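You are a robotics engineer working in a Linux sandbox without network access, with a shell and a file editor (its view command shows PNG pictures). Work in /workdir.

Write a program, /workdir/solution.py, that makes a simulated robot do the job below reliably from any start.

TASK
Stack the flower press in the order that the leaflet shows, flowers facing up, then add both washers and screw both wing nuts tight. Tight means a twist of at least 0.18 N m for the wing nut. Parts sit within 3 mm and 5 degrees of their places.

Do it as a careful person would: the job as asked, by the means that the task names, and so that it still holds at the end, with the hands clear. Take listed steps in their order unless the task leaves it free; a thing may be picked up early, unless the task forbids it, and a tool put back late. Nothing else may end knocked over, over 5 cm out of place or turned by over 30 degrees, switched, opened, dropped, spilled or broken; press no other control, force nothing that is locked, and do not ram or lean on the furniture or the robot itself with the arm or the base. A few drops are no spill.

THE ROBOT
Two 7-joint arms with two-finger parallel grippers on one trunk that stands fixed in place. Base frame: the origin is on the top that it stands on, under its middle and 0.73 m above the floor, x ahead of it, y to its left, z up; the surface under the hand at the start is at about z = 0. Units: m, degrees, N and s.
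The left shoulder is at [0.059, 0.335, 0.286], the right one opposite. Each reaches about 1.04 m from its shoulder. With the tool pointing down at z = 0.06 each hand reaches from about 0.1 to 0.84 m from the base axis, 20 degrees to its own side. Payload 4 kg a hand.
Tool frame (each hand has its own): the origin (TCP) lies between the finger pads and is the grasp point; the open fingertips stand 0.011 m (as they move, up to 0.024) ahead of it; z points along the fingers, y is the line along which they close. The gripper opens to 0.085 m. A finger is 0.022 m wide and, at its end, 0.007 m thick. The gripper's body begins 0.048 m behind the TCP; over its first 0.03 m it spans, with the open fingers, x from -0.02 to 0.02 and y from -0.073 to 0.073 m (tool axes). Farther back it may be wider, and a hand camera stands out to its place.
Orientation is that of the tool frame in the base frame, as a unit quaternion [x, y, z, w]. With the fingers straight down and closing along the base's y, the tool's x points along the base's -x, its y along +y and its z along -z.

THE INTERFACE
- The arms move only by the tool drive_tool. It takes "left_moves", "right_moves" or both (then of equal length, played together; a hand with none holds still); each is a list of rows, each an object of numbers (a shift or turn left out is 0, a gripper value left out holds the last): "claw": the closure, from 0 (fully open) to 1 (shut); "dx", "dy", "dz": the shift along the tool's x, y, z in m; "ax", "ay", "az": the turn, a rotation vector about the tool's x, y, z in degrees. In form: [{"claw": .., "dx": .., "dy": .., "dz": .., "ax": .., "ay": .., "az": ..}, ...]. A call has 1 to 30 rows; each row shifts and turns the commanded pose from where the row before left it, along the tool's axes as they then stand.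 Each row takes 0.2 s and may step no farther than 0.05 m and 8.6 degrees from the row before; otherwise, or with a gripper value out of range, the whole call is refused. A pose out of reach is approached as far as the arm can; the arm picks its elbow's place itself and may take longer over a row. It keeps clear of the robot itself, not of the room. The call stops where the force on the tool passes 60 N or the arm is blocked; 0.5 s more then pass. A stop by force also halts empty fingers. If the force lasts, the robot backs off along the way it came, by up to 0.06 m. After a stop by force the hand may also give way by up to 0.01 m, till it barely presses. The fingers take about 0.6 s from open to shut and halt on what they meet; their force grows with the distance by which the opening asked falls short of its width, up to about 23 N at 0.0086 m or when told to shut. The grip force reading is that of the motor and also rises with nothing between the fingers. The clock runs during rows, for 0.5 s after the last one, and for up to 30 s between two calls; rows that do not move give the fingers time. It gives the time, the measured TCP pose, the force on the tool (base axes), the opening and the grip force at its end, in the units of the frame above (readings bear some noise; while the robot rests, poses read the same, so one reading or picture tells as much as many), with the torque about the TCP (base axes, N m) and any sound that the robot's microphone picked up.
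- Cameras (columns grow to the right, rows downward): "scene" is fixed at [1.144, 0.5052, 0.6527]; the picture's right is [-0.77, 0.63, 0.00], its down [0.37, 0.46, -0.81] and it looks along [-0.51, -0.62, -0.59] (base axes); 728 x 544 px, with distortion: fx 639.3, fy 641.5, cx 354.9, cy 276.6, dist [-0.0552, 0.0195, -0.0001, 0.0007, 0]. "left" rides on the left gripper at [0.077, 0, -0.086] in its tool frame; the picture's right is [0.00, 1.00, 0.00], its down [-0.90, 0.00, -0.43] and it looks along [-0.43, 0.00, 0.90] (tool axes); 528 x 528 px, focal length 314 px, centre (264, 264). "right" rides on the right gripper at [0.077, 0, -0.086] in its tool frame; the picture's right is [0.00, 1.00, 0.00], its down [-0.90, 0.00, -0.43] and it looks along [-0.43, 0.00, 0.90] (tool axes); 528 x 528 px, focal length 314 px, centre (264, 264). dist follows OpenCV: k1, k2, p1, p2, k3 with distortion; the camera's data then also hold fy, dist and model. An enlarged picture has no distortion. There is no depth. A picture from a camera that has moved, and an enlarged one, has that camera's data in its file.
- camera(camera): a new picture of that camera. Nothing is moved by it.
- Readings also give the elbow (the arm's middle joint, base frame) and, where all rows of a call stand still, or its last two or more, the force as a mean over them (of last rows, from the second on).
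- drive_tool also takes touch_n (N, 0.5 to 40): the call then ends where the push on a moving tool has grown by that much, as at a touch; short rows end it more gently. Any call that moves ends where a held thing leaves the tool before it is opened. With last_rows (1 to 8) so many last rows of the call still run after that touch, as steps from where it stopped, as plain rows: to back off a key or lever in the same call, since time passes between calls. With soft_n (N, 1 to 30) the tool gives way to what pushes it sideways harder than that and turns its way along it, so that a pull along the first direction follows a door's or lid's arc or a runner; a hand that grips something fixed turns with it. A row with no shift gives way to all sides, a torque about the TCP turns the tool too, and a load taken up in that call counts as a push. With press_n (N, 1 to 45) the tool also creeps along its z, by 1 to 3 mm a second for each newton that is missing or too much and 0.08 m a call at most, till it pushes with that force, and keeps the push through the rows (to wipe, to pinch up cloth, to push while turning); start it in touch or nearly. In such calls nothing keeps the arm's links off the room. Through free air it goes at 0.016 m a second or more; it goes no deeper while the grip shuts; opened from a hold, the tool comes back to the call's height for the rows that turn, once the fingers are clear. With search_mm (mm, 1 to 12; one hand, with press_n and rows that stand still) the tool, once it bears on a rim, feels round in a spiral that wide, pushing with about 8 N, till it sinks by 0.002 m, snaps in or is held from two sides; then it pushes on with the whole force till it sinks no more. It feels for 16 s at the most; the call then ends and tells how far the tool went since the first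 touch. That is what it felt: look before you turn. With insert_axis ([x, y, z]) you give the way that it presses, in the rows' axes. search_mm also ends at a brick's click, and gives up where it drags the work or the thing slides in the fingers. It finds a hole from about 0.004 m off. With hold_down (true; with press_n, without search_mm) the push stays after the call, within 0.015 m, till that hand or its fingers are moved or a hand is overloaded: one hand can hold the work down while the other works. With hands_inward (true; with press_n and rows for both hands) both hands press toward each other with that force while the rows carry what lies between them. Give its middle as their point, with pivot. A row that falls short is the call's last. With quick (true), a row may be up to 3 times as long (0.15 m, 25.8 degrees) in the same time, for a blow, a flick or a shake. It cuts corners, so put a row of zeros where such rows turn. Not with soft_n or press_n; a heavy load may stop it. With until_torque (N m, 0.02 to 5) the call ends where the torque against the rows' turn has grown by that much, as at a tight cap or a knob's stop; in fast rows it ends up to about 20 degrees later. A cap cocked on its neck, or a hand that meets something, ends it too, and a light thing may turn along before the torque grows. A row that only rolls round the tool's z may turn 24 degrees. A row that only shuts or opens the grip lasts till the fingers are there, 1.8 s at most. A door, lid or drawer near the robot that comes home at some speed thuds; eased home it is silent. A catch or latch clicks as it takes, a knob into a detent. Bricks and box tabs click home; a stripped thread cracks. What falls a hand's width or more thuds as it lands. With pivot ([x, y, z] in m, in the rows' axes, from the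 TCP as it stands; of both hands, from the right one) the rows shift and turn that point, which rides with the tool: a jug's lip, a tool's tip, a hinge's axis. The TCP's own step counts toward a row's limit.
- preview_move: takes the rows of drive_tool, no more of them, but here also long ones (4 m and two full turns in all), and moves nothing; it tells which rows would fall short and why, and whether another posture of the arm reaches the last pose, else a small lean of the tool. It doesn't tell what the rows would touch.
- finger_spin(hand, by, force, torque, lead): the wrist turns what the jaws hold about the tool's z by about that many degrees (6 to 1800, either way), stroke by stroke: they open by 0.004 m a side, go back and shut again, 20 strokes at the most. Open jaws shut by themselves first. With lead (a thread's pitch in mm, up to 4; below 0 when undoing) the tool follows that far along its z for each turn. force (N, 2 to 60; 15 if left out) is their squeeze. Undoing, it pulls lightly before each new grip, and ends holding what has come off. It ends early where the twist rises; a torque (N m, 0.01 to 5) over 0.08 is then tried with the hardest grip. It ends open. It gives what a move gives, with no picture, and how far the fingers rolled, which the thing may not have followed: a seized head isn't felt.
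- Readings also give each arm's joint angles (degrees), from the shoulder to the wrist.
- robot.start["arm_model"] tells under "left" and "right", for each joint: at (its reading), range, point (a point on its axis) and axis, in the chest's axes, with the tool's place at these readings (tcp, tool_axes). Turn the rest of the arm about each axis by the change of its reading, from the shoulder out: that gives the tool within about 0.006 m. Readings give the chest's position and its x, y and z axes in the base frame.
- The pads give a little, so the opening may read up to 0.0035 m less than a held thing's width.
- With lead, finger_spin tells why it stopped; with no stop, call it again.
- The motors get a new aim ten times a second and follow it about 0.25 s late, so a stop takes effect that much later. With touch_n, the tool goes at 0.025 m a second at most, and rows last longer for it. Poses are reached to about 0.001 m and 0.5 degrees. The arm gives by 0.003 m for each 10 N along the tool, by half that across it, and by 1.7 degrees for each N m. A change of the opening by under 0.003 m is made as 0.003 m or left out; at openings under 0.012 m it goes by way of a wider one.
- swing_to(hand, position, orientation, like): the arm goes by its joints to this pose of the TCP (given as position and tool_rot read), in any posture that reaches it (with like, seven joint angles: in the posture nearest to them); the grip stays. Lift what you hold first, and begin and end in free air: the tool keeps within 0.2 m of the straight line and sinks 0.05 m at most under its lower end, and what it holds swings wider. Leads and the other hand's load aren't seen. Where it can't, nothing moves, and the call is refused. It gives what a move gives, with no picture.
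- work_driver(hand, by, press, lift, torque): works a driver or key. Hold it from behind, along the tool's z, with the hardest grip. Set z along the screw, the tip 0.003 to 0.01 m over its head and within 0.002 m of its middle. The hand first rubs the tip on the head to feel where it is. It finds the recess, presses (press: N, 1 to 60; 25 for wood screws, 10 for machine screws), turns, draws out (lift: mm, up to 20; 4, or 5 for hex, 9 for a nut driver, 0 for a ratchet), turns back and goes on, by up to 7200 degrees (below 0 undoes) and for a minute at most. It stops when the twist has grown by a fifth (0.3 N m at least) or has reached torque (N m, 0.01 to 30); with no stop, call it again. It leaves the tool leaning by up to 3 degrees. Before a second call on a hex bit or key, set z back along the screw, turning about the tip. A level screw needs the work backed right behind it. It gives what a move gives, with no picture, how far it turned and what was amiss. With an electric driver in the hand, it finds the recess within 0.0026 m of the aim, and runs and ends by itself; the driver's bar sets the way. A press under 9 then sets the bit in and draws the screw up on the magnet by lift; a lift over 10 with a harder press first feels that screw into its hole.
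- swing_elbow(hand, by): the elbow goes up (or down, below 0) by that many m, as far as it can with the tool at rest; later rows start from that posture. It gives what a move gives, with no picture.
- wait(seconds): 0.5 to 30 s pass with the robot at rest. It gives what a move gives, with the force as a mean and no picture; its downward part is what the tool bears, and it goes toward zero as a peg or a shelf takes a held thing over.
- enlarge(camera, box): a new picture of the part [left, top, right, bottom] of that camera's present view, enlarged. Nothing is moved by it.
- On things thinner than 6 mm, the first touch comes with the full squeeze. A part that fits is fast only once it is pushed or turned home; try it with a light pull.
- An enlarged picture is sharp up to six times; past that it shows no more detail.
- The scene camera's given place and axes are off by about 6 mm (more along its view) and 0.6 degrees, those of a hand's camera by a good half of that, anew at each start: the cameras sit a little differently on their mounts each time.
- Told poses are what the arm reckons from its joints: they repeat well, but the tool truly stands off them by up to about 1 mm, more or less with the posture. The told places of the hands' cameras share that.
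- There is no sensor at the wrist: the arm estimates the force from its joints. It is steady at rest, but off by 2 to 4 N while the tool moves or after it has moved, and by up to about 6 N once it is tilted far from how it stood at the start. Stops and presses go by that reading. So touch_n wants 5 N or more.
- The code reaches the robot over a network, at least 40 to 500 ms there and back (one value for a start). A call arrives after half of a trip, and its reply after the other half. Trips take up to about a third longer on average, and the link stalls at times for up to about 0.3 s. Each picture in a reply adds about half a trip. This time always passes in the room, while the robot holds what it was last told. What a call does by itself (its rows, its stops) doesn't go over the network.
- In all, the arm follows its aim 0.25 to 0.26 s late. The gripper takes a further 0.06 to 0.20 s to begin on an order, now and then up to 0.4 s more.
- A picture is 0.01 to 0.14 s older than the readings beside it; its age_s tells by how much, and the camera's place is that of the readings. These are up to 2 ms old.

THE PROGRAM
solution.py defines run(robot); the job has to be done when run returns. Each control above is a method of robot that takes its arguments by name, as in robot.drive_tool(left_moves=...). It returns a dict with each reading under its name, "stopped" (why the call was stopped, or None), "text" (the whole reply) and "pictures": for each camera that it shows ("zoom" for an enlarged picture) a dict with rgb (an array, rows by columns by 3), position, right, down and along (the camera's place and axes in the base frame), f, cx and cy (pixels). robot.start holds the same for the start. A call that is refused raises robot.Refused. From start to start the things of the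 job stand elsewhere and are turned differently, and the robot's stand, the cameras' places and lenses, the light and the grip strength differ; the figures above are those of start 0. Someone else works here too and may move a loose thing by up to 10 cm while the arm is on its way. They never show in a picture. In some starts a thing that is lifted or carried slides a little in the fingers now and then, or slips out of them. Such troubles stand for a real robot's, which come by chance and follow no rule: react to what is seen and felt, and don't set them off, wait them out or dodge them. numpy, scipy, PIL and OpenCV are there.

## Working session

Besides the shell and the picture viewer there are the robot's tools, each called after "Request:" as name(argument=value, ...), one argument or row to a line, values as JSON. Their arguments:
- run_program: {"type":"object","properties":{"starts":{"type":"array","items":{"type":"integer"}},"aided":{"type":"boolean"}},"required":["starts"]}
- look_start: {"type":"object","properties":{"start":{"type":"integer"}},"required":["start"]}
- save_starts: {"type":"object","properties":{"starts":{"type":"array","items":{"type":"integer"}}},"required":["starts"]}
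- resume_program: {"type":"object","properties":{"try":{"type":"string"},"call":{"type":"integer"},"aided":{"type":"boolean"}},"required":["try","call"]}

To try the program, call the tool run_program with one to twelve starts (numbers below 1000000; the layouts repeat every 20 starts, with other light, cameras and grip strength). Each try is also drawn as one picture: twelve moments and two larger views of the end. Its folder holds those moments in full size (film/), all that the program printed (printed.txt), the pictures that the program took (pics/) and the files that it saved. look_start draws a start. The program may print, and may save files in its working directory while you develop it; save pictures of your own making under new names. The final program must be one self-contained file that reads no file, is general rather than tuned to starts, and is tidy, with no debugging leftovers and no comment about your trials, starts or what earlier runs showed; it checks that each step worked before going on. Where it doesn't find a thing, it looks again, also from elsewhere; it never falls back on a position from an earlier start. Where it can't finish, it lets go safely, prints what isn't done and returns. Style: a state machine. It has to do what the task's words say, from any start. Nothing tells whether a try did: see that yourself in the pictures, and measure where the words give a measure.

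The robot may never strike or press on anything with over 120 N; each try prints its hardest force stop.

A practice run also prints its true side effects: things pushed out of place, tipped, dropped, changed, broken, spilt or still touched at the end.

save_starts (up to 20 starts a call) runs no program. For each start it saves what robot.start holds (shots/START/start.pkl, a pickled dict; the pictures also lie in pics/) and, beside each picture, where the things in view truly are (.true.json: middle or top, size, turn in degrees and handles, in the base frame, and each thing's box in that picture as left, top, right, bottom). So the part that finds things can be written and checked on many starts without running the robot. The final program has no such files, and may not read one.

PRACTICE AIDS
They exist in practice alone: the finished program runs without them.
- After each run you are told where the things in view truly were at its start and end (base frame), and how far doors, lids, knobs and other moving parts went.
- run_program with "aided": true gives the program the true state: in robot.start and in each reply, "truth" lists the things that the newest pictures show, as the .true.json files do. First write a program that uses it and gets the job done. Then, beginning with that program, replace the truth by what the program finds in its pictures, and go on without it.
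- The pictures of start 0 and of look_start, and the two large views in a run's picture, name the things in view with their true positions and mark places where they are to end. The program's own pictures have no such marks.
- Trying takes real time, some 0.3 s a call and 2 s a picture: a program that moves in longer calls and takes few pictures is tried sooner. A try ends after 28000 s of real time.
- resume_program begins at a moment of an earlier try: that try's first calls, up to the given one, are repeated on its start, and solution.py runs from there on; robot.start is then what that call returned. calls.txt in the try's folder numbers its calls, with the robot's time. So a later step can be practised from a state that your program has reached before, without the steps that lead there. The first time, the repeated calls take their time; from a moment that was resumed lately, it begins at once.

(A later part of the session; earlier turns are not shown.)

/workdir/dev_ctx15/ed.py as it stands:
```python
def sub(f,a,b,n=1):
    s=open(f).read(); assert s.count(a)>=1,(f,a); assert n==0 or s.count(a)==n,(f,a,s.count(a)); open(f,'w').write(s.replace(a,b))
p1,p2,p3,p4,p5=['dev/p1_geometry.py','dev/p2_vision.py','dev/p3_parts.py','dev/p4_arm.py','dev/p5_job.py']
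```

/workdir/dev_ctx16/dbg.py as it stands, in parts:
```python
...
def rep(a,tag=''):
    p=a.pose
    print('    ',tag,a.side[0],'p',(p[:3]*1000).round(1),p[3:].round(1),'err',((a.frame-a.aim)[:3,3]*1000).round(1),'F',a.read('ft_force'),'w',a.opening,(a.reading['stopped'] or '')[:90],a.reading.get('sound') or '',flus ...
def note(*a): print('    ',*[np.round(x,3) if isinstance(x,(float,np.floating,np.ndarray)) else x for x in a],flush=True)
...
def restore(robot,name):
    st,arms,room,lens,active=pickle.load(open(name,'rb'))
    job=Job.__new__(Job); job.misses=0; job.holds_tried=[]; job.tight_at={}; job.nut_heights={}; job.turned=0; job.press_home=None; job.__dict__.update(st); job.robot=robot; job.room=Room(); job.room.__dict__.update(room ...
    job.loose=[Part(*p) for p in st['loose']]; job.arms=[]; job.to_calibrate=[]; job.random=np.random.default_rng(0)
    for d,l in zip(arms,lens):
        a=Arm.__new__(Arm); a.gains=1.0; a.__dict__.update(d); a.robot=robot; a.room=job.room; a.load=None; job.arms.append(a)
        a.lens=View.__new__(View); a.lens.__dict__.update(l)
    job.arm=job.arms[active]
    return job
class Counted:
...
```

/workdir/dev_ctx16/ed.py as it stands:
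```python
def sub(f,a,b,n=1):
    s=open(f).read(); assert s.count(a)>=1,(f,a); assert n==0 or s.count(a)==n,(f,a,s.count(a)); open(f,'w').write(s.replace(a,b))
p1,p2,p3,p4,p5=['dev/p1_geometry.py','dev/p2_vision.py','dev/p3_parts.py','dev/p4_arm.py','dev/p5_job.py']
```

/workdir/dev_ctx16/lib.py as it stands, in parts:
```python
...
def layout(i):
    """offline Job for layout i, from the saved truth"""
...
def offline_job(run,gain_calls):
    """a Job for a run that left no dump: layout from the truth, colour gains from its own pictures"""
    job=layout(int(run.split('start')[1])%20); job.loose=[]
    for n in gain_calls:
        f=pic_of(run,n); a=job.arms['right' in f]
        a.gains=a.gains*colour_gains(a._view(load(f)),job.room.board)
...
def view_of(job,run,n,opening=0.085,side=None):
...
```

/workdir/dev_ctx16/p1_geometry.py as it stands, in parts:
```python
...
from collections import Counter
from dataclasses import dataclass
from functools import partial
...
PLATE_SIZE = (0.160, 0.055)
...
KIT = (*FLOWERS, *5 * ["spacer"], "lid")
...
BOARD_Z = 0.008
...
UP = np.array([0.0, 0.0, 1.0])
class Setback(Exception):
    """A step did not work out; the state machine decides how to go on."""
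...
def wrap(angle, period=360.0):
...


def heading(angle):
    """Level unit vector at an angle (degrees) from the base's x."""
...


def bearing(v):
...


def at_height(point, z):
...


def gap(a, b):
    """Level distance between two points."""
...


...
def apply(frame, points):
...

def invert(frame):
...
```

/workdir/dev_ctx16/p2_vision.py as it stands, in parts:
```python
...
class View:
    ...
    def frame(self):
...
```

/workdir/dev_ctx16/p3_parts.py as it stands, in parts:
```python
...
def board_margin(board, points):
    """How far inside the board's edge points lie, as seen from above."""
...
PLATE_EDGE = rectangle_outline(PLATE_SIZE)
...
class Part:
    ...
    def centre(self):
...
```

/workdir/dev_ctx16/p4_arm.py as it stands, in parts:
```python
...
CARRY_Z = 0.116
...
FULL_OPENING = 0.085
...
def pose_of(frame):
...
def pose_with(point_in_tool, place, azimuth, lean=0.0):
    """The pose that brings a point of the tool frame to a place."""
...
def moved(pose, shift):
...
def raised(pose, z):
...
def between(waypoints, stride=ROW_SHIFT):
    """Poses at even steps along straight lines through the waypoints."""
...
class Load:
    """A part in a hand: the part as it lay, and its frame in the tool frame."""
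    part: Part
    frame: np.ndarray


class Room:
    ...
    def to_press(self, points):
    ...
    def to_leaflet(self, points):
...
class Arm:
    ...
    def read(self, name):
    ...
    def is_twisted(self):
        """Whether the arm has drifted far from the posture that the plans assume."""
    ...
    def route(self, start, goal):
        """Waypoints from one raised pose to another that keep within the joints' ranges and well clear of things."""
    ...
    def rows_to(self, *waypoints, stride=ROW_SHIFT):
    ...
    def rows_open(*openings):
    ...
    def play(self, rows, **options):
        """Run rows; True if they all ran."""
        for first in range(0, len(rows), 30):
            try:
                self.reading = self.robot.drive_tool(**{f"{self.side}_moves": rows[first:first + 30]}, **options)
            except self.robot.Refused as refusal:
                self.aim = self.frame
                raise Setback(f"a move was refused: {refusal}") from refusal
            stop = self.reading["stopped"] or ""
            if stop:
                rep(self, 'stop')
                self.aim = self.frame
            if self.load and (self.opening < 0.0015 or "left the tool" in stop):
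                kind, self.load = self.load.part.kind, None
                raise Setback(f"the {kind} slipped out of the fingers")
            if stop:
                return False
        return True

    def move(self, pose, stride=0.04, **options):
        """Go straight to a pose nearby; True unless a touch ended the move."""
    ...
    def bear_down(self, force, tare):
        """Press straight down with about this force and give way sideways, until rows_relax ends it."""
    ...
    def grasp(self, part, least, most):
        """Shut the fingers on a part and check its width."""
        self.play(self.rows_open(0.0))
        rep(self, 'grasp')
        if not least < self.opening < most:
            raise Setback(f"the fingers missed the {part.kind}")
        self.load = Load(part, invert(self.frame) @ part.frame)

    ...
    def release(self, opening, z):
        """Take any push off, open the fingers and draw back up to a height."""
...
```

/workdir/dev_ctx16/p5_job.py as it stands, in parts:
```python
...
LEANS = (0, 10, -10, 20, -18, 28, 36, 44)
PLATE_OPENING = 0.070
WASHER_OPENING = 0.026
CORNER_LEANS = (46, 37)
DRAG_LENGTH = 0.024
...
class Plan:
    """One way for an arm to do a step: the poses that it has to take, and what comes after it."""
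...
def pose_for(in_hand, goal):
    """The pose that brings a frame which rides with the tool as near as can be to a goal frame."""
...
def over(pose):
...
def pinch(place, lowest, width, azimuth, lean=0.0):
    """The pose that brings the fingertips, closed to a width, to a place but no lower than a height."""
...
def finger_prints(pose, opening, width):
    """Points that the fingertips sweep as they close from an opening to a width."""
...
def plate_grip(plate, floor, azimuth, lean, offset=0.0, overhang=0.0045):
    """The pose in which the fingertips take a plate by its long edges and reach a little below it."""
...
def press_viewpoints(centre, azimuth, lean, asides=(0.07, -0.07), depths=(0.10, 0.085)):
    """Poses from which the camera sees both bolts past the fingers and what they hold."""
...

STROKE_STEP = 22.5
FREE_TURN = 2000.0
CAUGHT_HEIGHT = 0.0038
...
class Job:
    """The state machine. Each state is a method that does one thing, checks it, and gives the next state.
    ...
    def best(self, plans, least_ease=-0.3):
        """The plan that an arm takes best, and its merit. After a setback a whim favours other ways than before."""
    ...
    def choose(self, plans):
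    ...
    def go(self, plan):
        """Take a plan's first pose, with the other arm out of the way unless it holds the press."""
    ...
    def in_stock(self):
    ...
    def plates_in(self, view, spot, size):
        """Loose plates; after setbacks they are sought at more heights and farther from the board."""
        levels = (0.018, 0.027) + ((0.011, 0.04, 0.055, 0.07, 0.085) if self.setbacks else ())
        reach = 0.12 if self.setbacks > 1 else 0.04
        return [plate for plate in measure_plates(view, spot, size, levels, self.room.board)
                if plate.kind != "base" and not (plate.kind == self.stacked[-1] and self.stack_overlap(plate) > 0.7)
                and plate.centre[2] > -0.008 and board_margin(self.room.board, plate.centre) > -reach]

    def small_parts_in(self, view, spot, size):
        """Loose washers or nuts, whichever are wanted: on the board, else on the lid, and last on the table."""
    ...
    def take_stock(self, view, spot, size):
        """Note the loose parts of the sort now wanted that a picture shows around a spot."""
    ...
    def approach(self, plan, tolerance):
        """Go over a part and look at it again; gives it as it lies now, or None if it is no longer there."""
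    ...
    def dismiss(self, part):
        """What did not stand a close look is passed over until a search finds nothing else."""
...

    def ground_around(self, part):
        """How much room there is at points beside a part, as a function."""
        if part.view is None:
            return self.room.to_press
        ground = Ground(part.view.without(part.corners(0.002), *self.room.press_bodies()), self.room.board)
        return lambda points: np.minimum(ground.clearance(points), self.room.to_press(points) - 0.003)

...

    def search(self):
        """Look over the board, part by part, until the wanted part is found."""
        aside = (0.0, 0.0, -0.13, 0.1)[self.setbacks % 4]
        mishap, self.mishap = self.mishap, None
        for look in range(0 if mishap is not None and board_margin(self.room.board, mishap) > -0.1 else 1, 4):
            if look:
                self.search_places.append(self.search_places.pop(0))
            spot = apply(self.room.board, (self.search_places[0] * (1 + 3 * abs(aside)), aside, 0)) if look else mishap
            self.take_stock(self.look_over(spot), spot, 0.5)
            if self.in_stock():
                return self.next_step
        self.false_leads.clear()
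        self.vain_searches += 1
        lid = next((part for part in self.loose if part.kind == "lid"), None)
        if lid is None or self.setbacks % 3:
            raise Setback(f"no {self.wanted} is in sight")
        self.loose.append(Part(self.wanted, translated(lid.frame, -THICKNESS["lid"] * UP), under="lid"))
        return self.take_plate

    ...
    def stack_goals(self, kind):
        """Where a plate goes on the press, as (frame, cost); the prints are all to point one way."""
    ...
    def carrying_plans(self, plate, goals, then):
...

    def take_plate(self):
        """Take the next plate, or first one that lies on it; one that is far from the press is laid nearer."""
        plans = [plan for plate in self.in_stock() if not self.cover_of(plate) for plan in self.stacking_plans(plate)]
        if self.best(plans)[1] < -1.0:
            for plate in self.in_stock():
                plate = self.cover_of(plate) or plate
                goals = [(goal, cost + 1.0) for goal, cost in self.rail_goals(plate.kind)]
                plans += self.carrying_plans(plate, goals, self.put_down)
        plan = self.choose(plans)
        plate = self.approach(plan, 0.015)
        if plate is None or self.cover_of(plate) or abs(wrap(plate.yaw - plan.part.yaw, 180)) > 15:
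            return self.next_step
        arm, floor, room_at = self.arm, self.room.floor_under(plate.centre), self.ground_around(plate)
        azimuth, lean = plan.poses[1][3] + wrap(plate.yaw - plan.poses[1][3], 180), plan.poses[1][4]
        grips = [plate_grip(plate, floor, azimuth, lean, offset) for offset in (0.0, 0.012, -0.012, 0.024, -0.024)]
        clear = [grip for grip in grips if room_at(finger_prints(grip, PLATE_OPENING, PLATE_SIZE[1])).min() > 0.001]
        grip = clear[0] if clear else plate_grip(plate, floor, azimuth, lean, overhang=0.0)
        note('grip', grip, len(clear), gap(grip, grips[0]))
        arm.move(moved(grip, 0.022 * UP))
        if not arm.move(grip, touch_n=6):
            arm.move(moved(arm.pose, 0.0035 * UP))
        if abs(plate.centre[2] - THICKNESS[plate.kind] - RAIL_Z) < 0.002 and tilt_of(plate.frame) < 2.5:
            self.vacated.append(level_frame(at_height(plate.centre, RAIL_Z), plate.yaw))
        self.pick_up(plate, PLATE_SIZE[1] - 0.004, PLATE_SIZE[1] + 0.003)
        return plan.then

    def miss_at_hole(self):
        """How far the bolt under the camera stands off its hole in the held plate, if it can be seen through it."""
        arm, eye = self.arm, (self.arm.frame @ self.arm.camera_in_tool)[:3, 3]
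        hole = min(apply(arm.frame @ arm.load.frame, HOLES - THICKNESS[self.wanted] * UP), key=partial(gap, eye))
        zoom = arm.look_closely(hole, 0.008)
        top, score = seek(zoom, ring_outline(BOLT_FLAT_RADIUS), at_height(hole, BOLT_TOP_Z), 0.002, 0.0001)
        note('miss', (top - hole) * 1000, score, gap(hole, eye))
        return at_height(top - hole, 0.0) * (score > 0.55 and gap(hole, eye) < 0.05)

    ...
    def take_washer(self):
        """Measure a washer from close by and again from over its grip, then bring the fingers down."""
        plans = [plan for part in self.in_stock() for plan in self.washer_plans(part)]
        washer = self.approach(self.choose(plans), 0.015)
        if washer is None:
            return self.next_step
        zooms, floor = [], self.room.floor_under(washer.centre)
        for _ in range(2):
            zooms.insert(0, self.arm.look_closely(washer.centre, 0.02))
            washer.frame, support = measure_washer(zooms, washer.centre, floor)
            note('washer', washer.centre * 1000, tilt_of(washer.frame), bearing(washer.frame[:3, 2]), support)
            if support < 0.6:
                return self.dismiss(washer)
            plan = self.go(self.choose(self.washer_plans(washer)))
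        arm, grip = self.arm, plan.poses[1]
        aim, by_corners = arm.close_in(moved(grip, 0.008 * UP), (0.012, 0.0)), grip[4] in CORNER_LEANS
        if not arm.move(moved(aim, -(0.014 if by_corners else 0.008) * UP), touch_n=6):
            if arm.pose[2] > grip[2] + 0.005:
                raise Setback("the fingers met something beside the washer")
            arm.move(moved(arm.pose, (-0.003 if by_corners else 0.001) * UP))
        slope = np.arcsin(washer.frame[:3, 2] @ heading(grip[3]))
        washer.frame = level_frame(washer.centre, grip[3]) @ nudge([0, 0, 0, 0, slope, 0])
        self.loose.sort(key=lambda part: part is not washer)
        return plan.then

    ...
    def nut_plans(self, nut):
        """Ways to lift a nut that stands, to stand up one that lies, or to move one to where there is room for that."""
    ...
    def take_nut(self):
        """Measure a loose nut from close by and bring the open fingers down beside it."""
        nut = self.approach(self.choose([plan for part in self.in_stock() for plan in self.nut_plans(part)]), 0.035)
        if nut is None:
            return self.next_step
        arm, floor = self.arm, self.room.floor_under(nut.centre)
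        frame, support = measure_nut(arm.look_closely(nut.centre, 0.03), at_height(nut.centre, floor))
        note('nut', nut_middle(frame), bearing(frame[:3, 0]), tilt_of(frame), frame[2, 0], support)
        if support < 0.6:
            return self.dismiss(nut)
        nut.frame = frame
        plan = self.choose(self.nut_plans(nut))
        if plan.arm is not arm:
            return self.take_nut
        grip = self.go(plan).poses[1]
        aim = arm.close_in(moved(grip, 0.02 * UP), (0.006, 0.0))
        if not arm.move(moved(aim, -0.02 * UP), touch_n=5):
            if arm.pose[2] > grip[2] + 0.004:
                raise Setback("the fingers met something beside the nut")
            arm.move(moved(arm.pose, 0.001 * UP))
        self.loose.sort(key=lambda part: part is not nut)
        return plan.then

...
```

```bash
cd /workdir && cat > /tmp/e.py <<'E'
exec(open('dev/ed.py').read())
# a load is gone once the fingers close beyond its width
sub(p4,'''    """A part in a hand: the part as it lay, and its frame in the tool frame."""
    part: Part
    frame: np.ndarray
''','''    """A part in a hand: the part as it lay, its frame in the tool frame, and the opening below which it is gone."""
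    part: Part
    frame: np.ndarray
    least_width: float
''')
sub(p4,'self.opening < 0.0015 or','self.opening < self.load.least_width or')
sub(p4,'Load(part, invert(self.frame) @ part.frame)','Load(part, invert(self.frame) @ part.frame, 0.85 * least)')
# wider search
sub(p5,'''        reach = 0.12 if self.setbacks > 1 else 0.04
''','''        reach = 0.35 if self.vain_searches else 0.12 if self.setbacks else 0.04
''')
sub(p5,'''                and plate.centre[2] > -0.008 and board_margin(self.room.board, plate.centre) > -reach]
''','''                and plate.centre[2] > -0.008 and board_margin(self.room.board, plate.centre) > -reach
                and self.room.to_leaflet(plate.centre) > -0.01]
''')
sub(p5,'''    def search(self):
        """Look over the board, part by part, until the wanted part is found."""
        aside = (0.0, 0.0, -0.13, 0.1)[self.setbacks % 4]
        mishap, self.mishap = self.mishap, None
        for look in range(0 if mishap is not None and board_margin(self.room.board, mishap) > -0.1 else 1, 4):
            if look:
                self.search_places.append(self.search_places.pop(0))
            spot = apply(self.room.board, (self.search_places[0] * (1 + 3 * abs(aside)), aside, 0)) if look else mishap
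''','''    def search_spots(self):
        """Where the last mishap was, then the board part by part, and after a vain search the table around it."""
        board, aside = self.room.board, (0.0, 0.0, -0.13, 0.1)[self.setbacks % 4]
        mishap, self.mishap = self.mishap, None
        if mishap is not None and board_margin(board, mishap) > -0.1:
            yield mishap
        for _ in range(len(self.search_places)):
            self.search_places.append(self.search_places.pop(0))
            yield apply(board, (self.search_places[0] * (1 + 3 * abs(aside)), aside, 0))
        if self.vain_searches:
            yield from apply(board, TABLE_SPOTS)

    def search(self):
        """Look from place to place until the wanted part is found; last of all, look under the lid."""
        for spot in self.search_spots():
''')
sub(p5,'''STROKE_STEP = 22.5
''','''TABLE_SPOTS = np.array([(0.46, 0.0, 0.0), (0.34, 0.3, 0.0), (-0.34, 0.3, 0.0), (-0.46, 0.0, 0.0)])
SLIDING_FORCE = 12.0
STROKE_STEP = 22.5
''')
# unreachable leads
sub(p5,'''    def ground_around(self, part):
''','''    def choose_from_stock(self, plans):
        """The best plan for the parts in stock; if no arm gets at them, the search goes on for others."""
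        try:
            return self.choose(plans)
        except Setback:
            for part in self.in_stock():
                self.dismiss(part)
            raise

    def ground_around(self, part):
''')
sub(p5,'washer = self.approach(self.choose(plans), 0.015)','washer = self.approach(self.choose_from_stock(plans), 0.015)')
sub(p5,'''        nut = self.approach(self.choose([plan for part in self.in_stock() for plan in self.nut_plans(part)]), 0.035)
''','''        plans = [plan for part in self.in_stock() for plan in self.nut_plans(part)]
        nut = self.approach(self.choose_from_stock(plans), 0.035)
''')
# sliding
sub(p5,'''    def take_plate(self):
        """Take the next plate, or first one that lies on it; one that is far from the press is laid nearer."""
''','''    def room_by_press(self, plate, grip):
        """How much room the press leaves for the open fingers, which get thicker upward, in a grip on a plate."""
        level = plate.centre[2] - abs(plate.frame[2, 1]) * PLATE_SIZE[1] / 2
        prints = finger_prints(grip, PLATE_OPENING, PLATE_SIZE[1]) * (1, 1, 0) + level * UP
        return self.room.to_press(prints).min() - 0.001 - 0.3 * max(self.room.stack_top - level, 0.0)

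    def sliding_plans(self, plate):
        """Ways to draw a plate along under the shut fingertips to where there is room to grip it."""
        room, room_at = self.room, self.ground_around(plate)
        edge, grip = apply(plate.frame, PLATE_EDGE[0]), plate_grip(plate, 0.0, plate.yaw, 0.0)

        def cost_of(shift):
            track = np.vstack([edge + shift / 2, edge + shift])
            bumps = (np.minimum(room_at(track), room.to_leaflet(track)) <= 0).mean()
            prints = finger_prints(moved(grip, shift), PLATE_OPENING, PLATE_SIZE[1])
            spare = min(room_at(prints).min(), self.room_by_press(plate, moved(grip, shift)), 0.014)
            inside = min(board_margin(room.board, plate.centre + shift), 0.04)
            return 4 * np.sqrt(bumps) - 100 * spare - 20 * inside + 8 * np.linalg.norm(shift) + 20 * self.whim[1:] @ shift

        shift = min((length * heading(way) for length in np.arange(0.015, 0.1, 0.012) for way in range(0, 360, 10)),
                    key=cost_of)
        for arm, offset, azimuth, lean in itertools.product(self.arms, (0, 0.04, -0.04), range(0, 360, 30), LEANS):
            place = apply(plate.frame, (offset, 0, 0))
            pose = pinch(place, place[2], 0.0, plate.yaw + azimuth, lean)
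            yield Plan(arm, [over(pose), pose, moved(pose, shift)], 0.0, 9.0 + 20 * abs(offset) + abs(lean) / 60,
                       plate, self.slide_plate)

    def take_plate(self):
        """Take the next plate, or first one that lies on it.

        One that is far from the press is laid nearer; one that leaves the fingers no room is slid clear.
        """
''')
sub(p5,'''                plans += self.carrying_plans(plate, goals, self.put_down)
        plan = self.choose(plans)
        plate = self.approach(plan, 0.015)
''','''                plans += [*self.carrying_plans(plate, goals, self.put_down), *self.sliding_plans(plate)]
        plan = self.choose_from_stock(plans)
        plate = self.approach(replace(plan, opening=PLATE_OPENING), 0.015)
''')
sub(p1,'from dataclasses import dataclass','from dataclasses import dataclass, replace')
sub(p5,'''        clear = [grip for grip in grips if room_at(finger_prints(grip, PLATE_OPENING, PLATE_SIZE[1])).min() > 0.001]
        grip = clear[0] if clear else plate_grip(plate, floor, azimuth, lean, overhang=0.0)
        note('grip', grip, len(clear), gap(grip, grips[0]))
        arm.move(moved(grip, 0.022 * UP))
        if not arm.move(grip, touch_n=6):
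            arm.move(moved(arm.pose, 0.0035 * UP))
''','''        clear = [grip for grip in grips if room_at(finger_prints(grip, PLATE_OPENING, PLATE_SIZE[1])).min() > 0.001]
        shallow = [plate_grip(plate, floor, azimuth, lean, offset, 0.0) for offset in GRIP_OFFSETS]
        grip = next((grip for grip in clear + shallow if self.room_by_press(plate, grip) > 0), shallow[0])
        crowded = self.room_by_press(plate, grip) <= 0 or (not clear and self.setbacks > 1 and self.setbacks % 2 == 0)
        note('grip', grip, len(clear), gap(grip, grips[0]), 'by press', self.room_by_press(plate, grip))
        self.loose.sort(key=lambda part: part is not plate)
        if plan.then == self.slide_plate or (crowded and floor < self.room.stack_top):
            return self.slide_plate
        arm.move(moved(grip, (0.022 if clear else 0.045) * UP))
        if not arm.move(grip, touch_n=6):
            if arm.pose[2] > grip[2] + 0.012:
                raise Setback(f"the fingers met something beside the {plate.kind}")
            arm.move(moved(arm.pose, 0.0035 * UP))
''')
sub(p5,'for offset in (0.0, 0.012, -0.012, 0.024, -0.024)]','for offset in GRIP_OFFSETS]')
sub(p5,'PLATE_OPENING = 0.070\n','PLATE_OPENING = 0.070\nGRIP_OFFSETS = (0.0, 0.012, -0.012, 0.024, -0.024)\n') if 'PLATE_OPENING = 0.070' in open(p5).read() else sub(p4,'PLATE_OPENING = 0.070\n','PLATE_OPENING = 0.070\nGRIP_OFFSETS = (0.0, 0.012, -0.012, 0.024, -0.024)\n')
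sub(p5,'''    def miss_at_hole(self):
''','''    def slide_plate(self):
        """Bear down on the plate and draw it along, following it down if it leans; then see where it has got to."""
        plate = self.loose.pop(0)
        _, start, end = self.go(self.choose(self.sliding_plans(plate))).poses
        arm, tare = self.arm, np.array(self.arm.read("ft_force"))
        note('slide', (end - start)[:2] * 1000)
        arm.move(moved(start, 0.002 * UP), touch_n=6)
        if arm.pose[2] > start[2] + 0.012:
            raise Setback(f"the fingers met something above the {plate.kind}")
        for _ in range(4):
            arm.bear_down(SLIDING_FORCE, tare)
            arm.move(pose_of(arm.aim) + (end - start) / 4, stride=0.005)
            rep(arm, 'slid')
        arm.release(0.0, CARRY_Z)
        self.mishap = plate.centre + (end - start)[:3]
        self.setbacks += 1
        return self.search

    def miss_at_hole(self):
''')
E
python3 /tmp/e.py && sed -i 's/job.misses=0;/job.misses=[]; job.vain_searches=job.straightenings=0;/' dev/dbg.py && cat > dev/e13.py <<'E'
class Exp(Job):
    """drops every plate once"""
    dropped=-1
    def plan_steps(self, order): self.steps=[(k,0) for k in order]
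    def thread_plate(self):
        if self.dropped==self.done: return Job.thread_plate(self)
        self.dropped=self.done
        arm, load, room = self.arm, self.arm.load, self.room
        rng=np.random.default_rng(int(abs(arm.pose[:3].sum())*1e6)+self.done)
        plans=[]
        for goal, cost in self.stack_goals(self.wanted):
            laid = pose_for(load.frame, goal)
            plans += [Plan(arm, [viewpoint, moved(laid, 0.005 * UP), raised(laid, CARRY_Z)], PLATE_OPENING, cost)
                      for viewpoint in press_viewpoints(room.press[:3, 3], *laid[3:])]
        plan=self.choose(plans); u=rng.random()
        if u<0.4 and not arm.is_twisted():
            start=pose_of(arm.aim); way=between([start,*arm.route(start,plan.poses[0])]); k=rng.integers(1,len(way))
            arm.play(arm.rows_to(*way[:k+1])); how='on the way'
        else:
            self.go(plan); how='at the viewpoint'
            if u>0.75:
                a=plan.poses[0]; b=raised(plan.poses[2],0.105); arm.move(a+rng.uniform(0.1,1)*(b-a)); how='closing in'
        print('DROP',self.wanted,how,arm.pose.round(3),'n',self.robot.n,flush=True)
        arm.play(arm.rows_open(0.064)); arm.play(arm.rows_open(0.0))
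        return self.thread_plate
def run(robot):
    job=Exp(Counted(robot)); job.run(job.next_step)
E
./build.sh dev/dbg.py dev/e13.py; cat > /tmp/a.py <<'E'
exec(open('dev/lib.py').read())
# which normal layouts would need a slide?
for i in range(20):
    job=layout(i); job.room.stack_top=0.052
    for p in job.loose:
        if p.kind in KIT:
            r=[job.room_by_press(p,plate_grip(p,BOARD_Z,p.yaw,0,o)) for o in GRIP_OFFSETS]
            if r[0]<0.012: print(i,p.kind,np.round(r,4))
for run,n,st,g in (('055_start3005',103,0.026,[101]),('055_start3009',183,0.039,[181])):
    job=offline_job(run,g); job.room.stack_top=st; job.done=1 if st<0.03 else 5; job.setbacks=1
    for a in job.arms: a.mount=np.eye(4)
    v=view_of(job,run,n,0.07); found=job.take_stock(v,v.tool[:3,3],0.26)
    p=job.in_stock()[0]; t=time.time(); plan=job.choose(job.sliding_plans(p)); print(plan.poses[2]-plan.poses[1],time.time()-t,[job.room_by_press(p,plate_grip(p,BOARD_Z,p.yaw,0,o)) for o in GRIP_OFFSETS])
# table spots reachable?
for i in range(20):
    job=layout(i); out=[]
    for s in apply(job.room.board,TABLE_SPOTS):
        across, middle, plans = bearing(job.room.board[:3, 1]), job.room.board[:3, 3], []
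        for arm, turn, lean, pull in itertools.product(job.arms, range(0, 360, 30), (0, 12, 25), (0, 0.25, 0.5)):
            pose = pose_with((0, 0, 0.25), at_height(s + pull * (middle - s), BOARD_Z), across + turn, lean)
            plans.append(Plan(arm, [pose], FULL_OPENING, abs(wrap(turn, 180)) / 200 + lean / 100 + 2 * pull,then=(turn,lean,pull)))
        b=job.best(plans)[0]; out.append((s[:2].round(2).tolist(),b.arm.side[0],b.then) if b else None)
    print(i,out)
job.done=10
print(job.small_parts_in(v,apply(job.room.board,(0.6,0.4,0)),0.26)); job.done=12; print(job.small_parts_in(v,apply(job.room.board,(0.6,0.4,0)),0.26))
E
python3 /tmp/a.py
```

```text
5 lid [ 0.0045 -0.0027  0.0125 -0.0028  0.0205]
7 lid [0.0094 0.0053 0.0135 0.0017 0.0176]
8 lid [ 0.0017 -0.0004  0.0038 -0.0025  0.0058]
9 lid [0.007  0.0025 0.0115 0.0008 0.0159]
18 spacer [0.0115 0.0218 0.004  0.033  0.0026]
     stock fern 484,28,12.9 y175 t1 s2.02
     plan right [  0.484   0.028   0.116 174.723   0.   ] -8.301
[0.0068 0.0384 0.     0.     0.    ] 0.2125082015991211 [np.float64(-0.004978202764929148), np.float64(-0.004978202764929148), np.float64(-0.004978202764929148), np.float64(-0.004978202764929148), np.float64(-0.004978202764929148)]
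     stock marigold 525,120,11.7 y160 t0 s2.03
     plan right [  0.525   0.12    0.116 189.725   0.   ] -8.302
[0.0502 0.0089 0.     0.     0.    ] 0.19065165519714355 [np.float64(-0.009211080396701054), np.float64(-0.009211080396701054), np.float64(-0.009211080396701054), np.float64(-0.009211080396701054), np.float64(-0.009211080396701054)]
0 [([0.61, 0.31], 'l', (180, 0, 0)), ([0.31, 0.19], 'r', (0, 0, 0)), ([0.3, -0.5], 'r', (30, 12, 0)), ([0.6, -0.62], 'r', (180, 0, 0))]
1 [([0.22, 0.37], 'r', (180, 12, 0)), ([0.1, 0.08], 'r', (0, 0, 0)), ([0.59, -0.4], 'r', (0, 0, 0)), ([0.88, -0.26], 'r', (150, 25, 0))]
2 [([0.49, 0.38], 'l', (180, 0, 0)), ([0.19, 0.26], 'r', (0, 0, 0)), ([0.18, -0.42], 'l', (150, 25, 0)), ([0.48, -0.55], 'r', (180, 0, 0))]
3 [([0.63, 0.3], 'l', (180, 0, 0)), ([0.33, 0.18], 'r', (0, 0, 0)), ([0.33, -0.5], 'r', (30, 12, 0)), ([0.63, -0.62], 'r', (180, 12, 0))]
4 [([0.15, 0.37], 'r', (180, 12, 0)), ([0.03, 0.08], 'r', (0, 0, 0)), ([0.52, -0.4], 'r', (0, 0, 0)), ([0.81, -0.26], 'r', (180, 25, 0))]
5 [([0.15, 0.31], 'r', (180, 12, 0)), ([0.03, 0.02], 'r', (0, 0, 0)), ([0.52, -0.46], 'r', (0, 0, 0)), ([0.81, -0.32], 'r', (180, 25, 0))]
6 [([0.12, 0.36], 'r', (180, 12, 0)), ([-0.02, 0.06], 'r', (0, 0, 0)), ([0.46, -0.43], 'r', (0, 0, 0)), ([0.75, -0.31], 'r', (180, 12, 0))]
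7 [([0.17, 0.32], 'r', (180, 12, 0)), ([0.03, 0.02], 'r', (0, 0, 0)), ([0.51, -0.47], 'r', (0, 0, 0)), ([0.8, -0.35], 'r', (180, 25, 0))]
8 [([0.23, 0.39], 'r', (180, 25, 0)), ([0.11, 0.09], 'r', (0, 0, 0)), ([0.6, -0.38], 'r', (0, 0, 0)), ([0.89, -0.25], 'r', (150, 25, 0))]
9 [([0.19, 0.43], 'r', (180, 25, 0)), ([0.06, 0.14], 'r', (0, 0, 0)), ([0.53, -0.35], 'r', (0, 0, 0)), ([0.83, -0.23], 'r', (180, 25, 0))]
10 [([0.14, 0.29], 'r', (0, 0, 0)), ([0.02, -0.0], 'r', (0, 12, 0)), ([0.51, -0.48], 'r', (0, 0, 0)), ([0.81, -0.34], 'r', (180, 25, 0))]
11 [([0.14, 0.3], 'r', (180, 12, 0)), ([0.02, 0.01], 'r', (0, 12, 0)), ([0.51, -0.47], 'r', (0, 0, 0)), ([0.81, -0.33], 'r', (180, 25, 0))]
12 [([0.16, 0.39], 'r', (180, 12, 0)), ([0.03, 0.09], 'r', (0, 0, 0)), ([0.5, -0.4], 'r', (0, 0, 0)), ([0.8, -0.28], 'r', (180, 25, 0))]
13 [([0.11, 0.29], 'r', (0, 0, 0)), ([-0.01, -0.0], 'r', (0, 12, 0)), ([0.48, -0.48], 'r', (0, 0, 0)), ([0.77, -0.34], 'r', (180, 12, 0))]
14 [([0.16, 0.31], 'r', (180, 12, 0)), ([0.03, 0.02], 'r', (0, 0, 0)), ([0.5, -0.47], 'r', (0, 0, 0)), ([0.8, -0.35], 'r', (180, 25, 0))]
15 [([0.19, 0.38], 'r', (180, 12, 0)), ([0.07, 0.08], 'r', (0, 0, 0)), ([0.56, -0.39], 'r', (0, 0, 0)), ([0.85, -0.26], 'r', (180, 25, 0))]
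16 [([0.07, 0.37], 'r', (180, 12, 0)), ([-0.05, 0.07], 'r', (0, 0, 0)), ([0.44, -0.4], 'r', (0, 0, 0)), ([0.74, -0.27], 'r', (180, 12, 0))]
17 [([0.1, 0.34], 'r', (180, 12, 0)), ([-0.02, 0.05], 'r', (0, 0, 0)), ([0.47, -0.43], 'r', (0, 0, 0)), ([0.76, -0.29], 'r', (180, 12, 0))]
18 [([0.18, 0.3], 'r', (180, 12, 0)), ([0.06, 0.01], 'r', (0, 12, 0)), ([0.55, -0.47], 'r', (0, 0, 0)), ([0.85, -0.33], 'r', (180, 25, 0))]
19 [([0.06, 0.29], 'r', (0, 0, 0)), ([-0.06, -0.0], 'l', (0, 0, 0)), ([0.43, -0.48], 'r', (0, 0, 0)), ([0.73, -0.34], 'r', (180, 12, 0))]
[]
[]
```

```bash
cd /workdir && cat > /tmp/e.py <<'E'
exec(open('dev/ed.py').read())
sub(p5,'''        if self.vain_searches:
            yield from apply(board, TABLE_SPOTS)
''','''        if self.vain_searches:
            yield from (spot for spot in apply(board, TABLE_SPOTS) if gap(spot, 0 * UP) > TRUNK_CLEARANCE)
''')
sub(p5,'''[(0.46, 0.0, 0.0), (0.34, 0.3, 0.0), (-0.34, 0.3, 0.0), (-0.46, 0.0, 0.0)])
''','''[(0.4, 0.0, 0.0), (0.34, 0.3, 0.0), (-0.34, 0.3, 0.0), (-0.4, 0.0, 0.0)])
TRUNK_CLEARANCE = 0.25
''')
E
python3 /tmp/e.py; ./build.sh dev/dbg.py dev/e13.py
```

```text
(no output)
```

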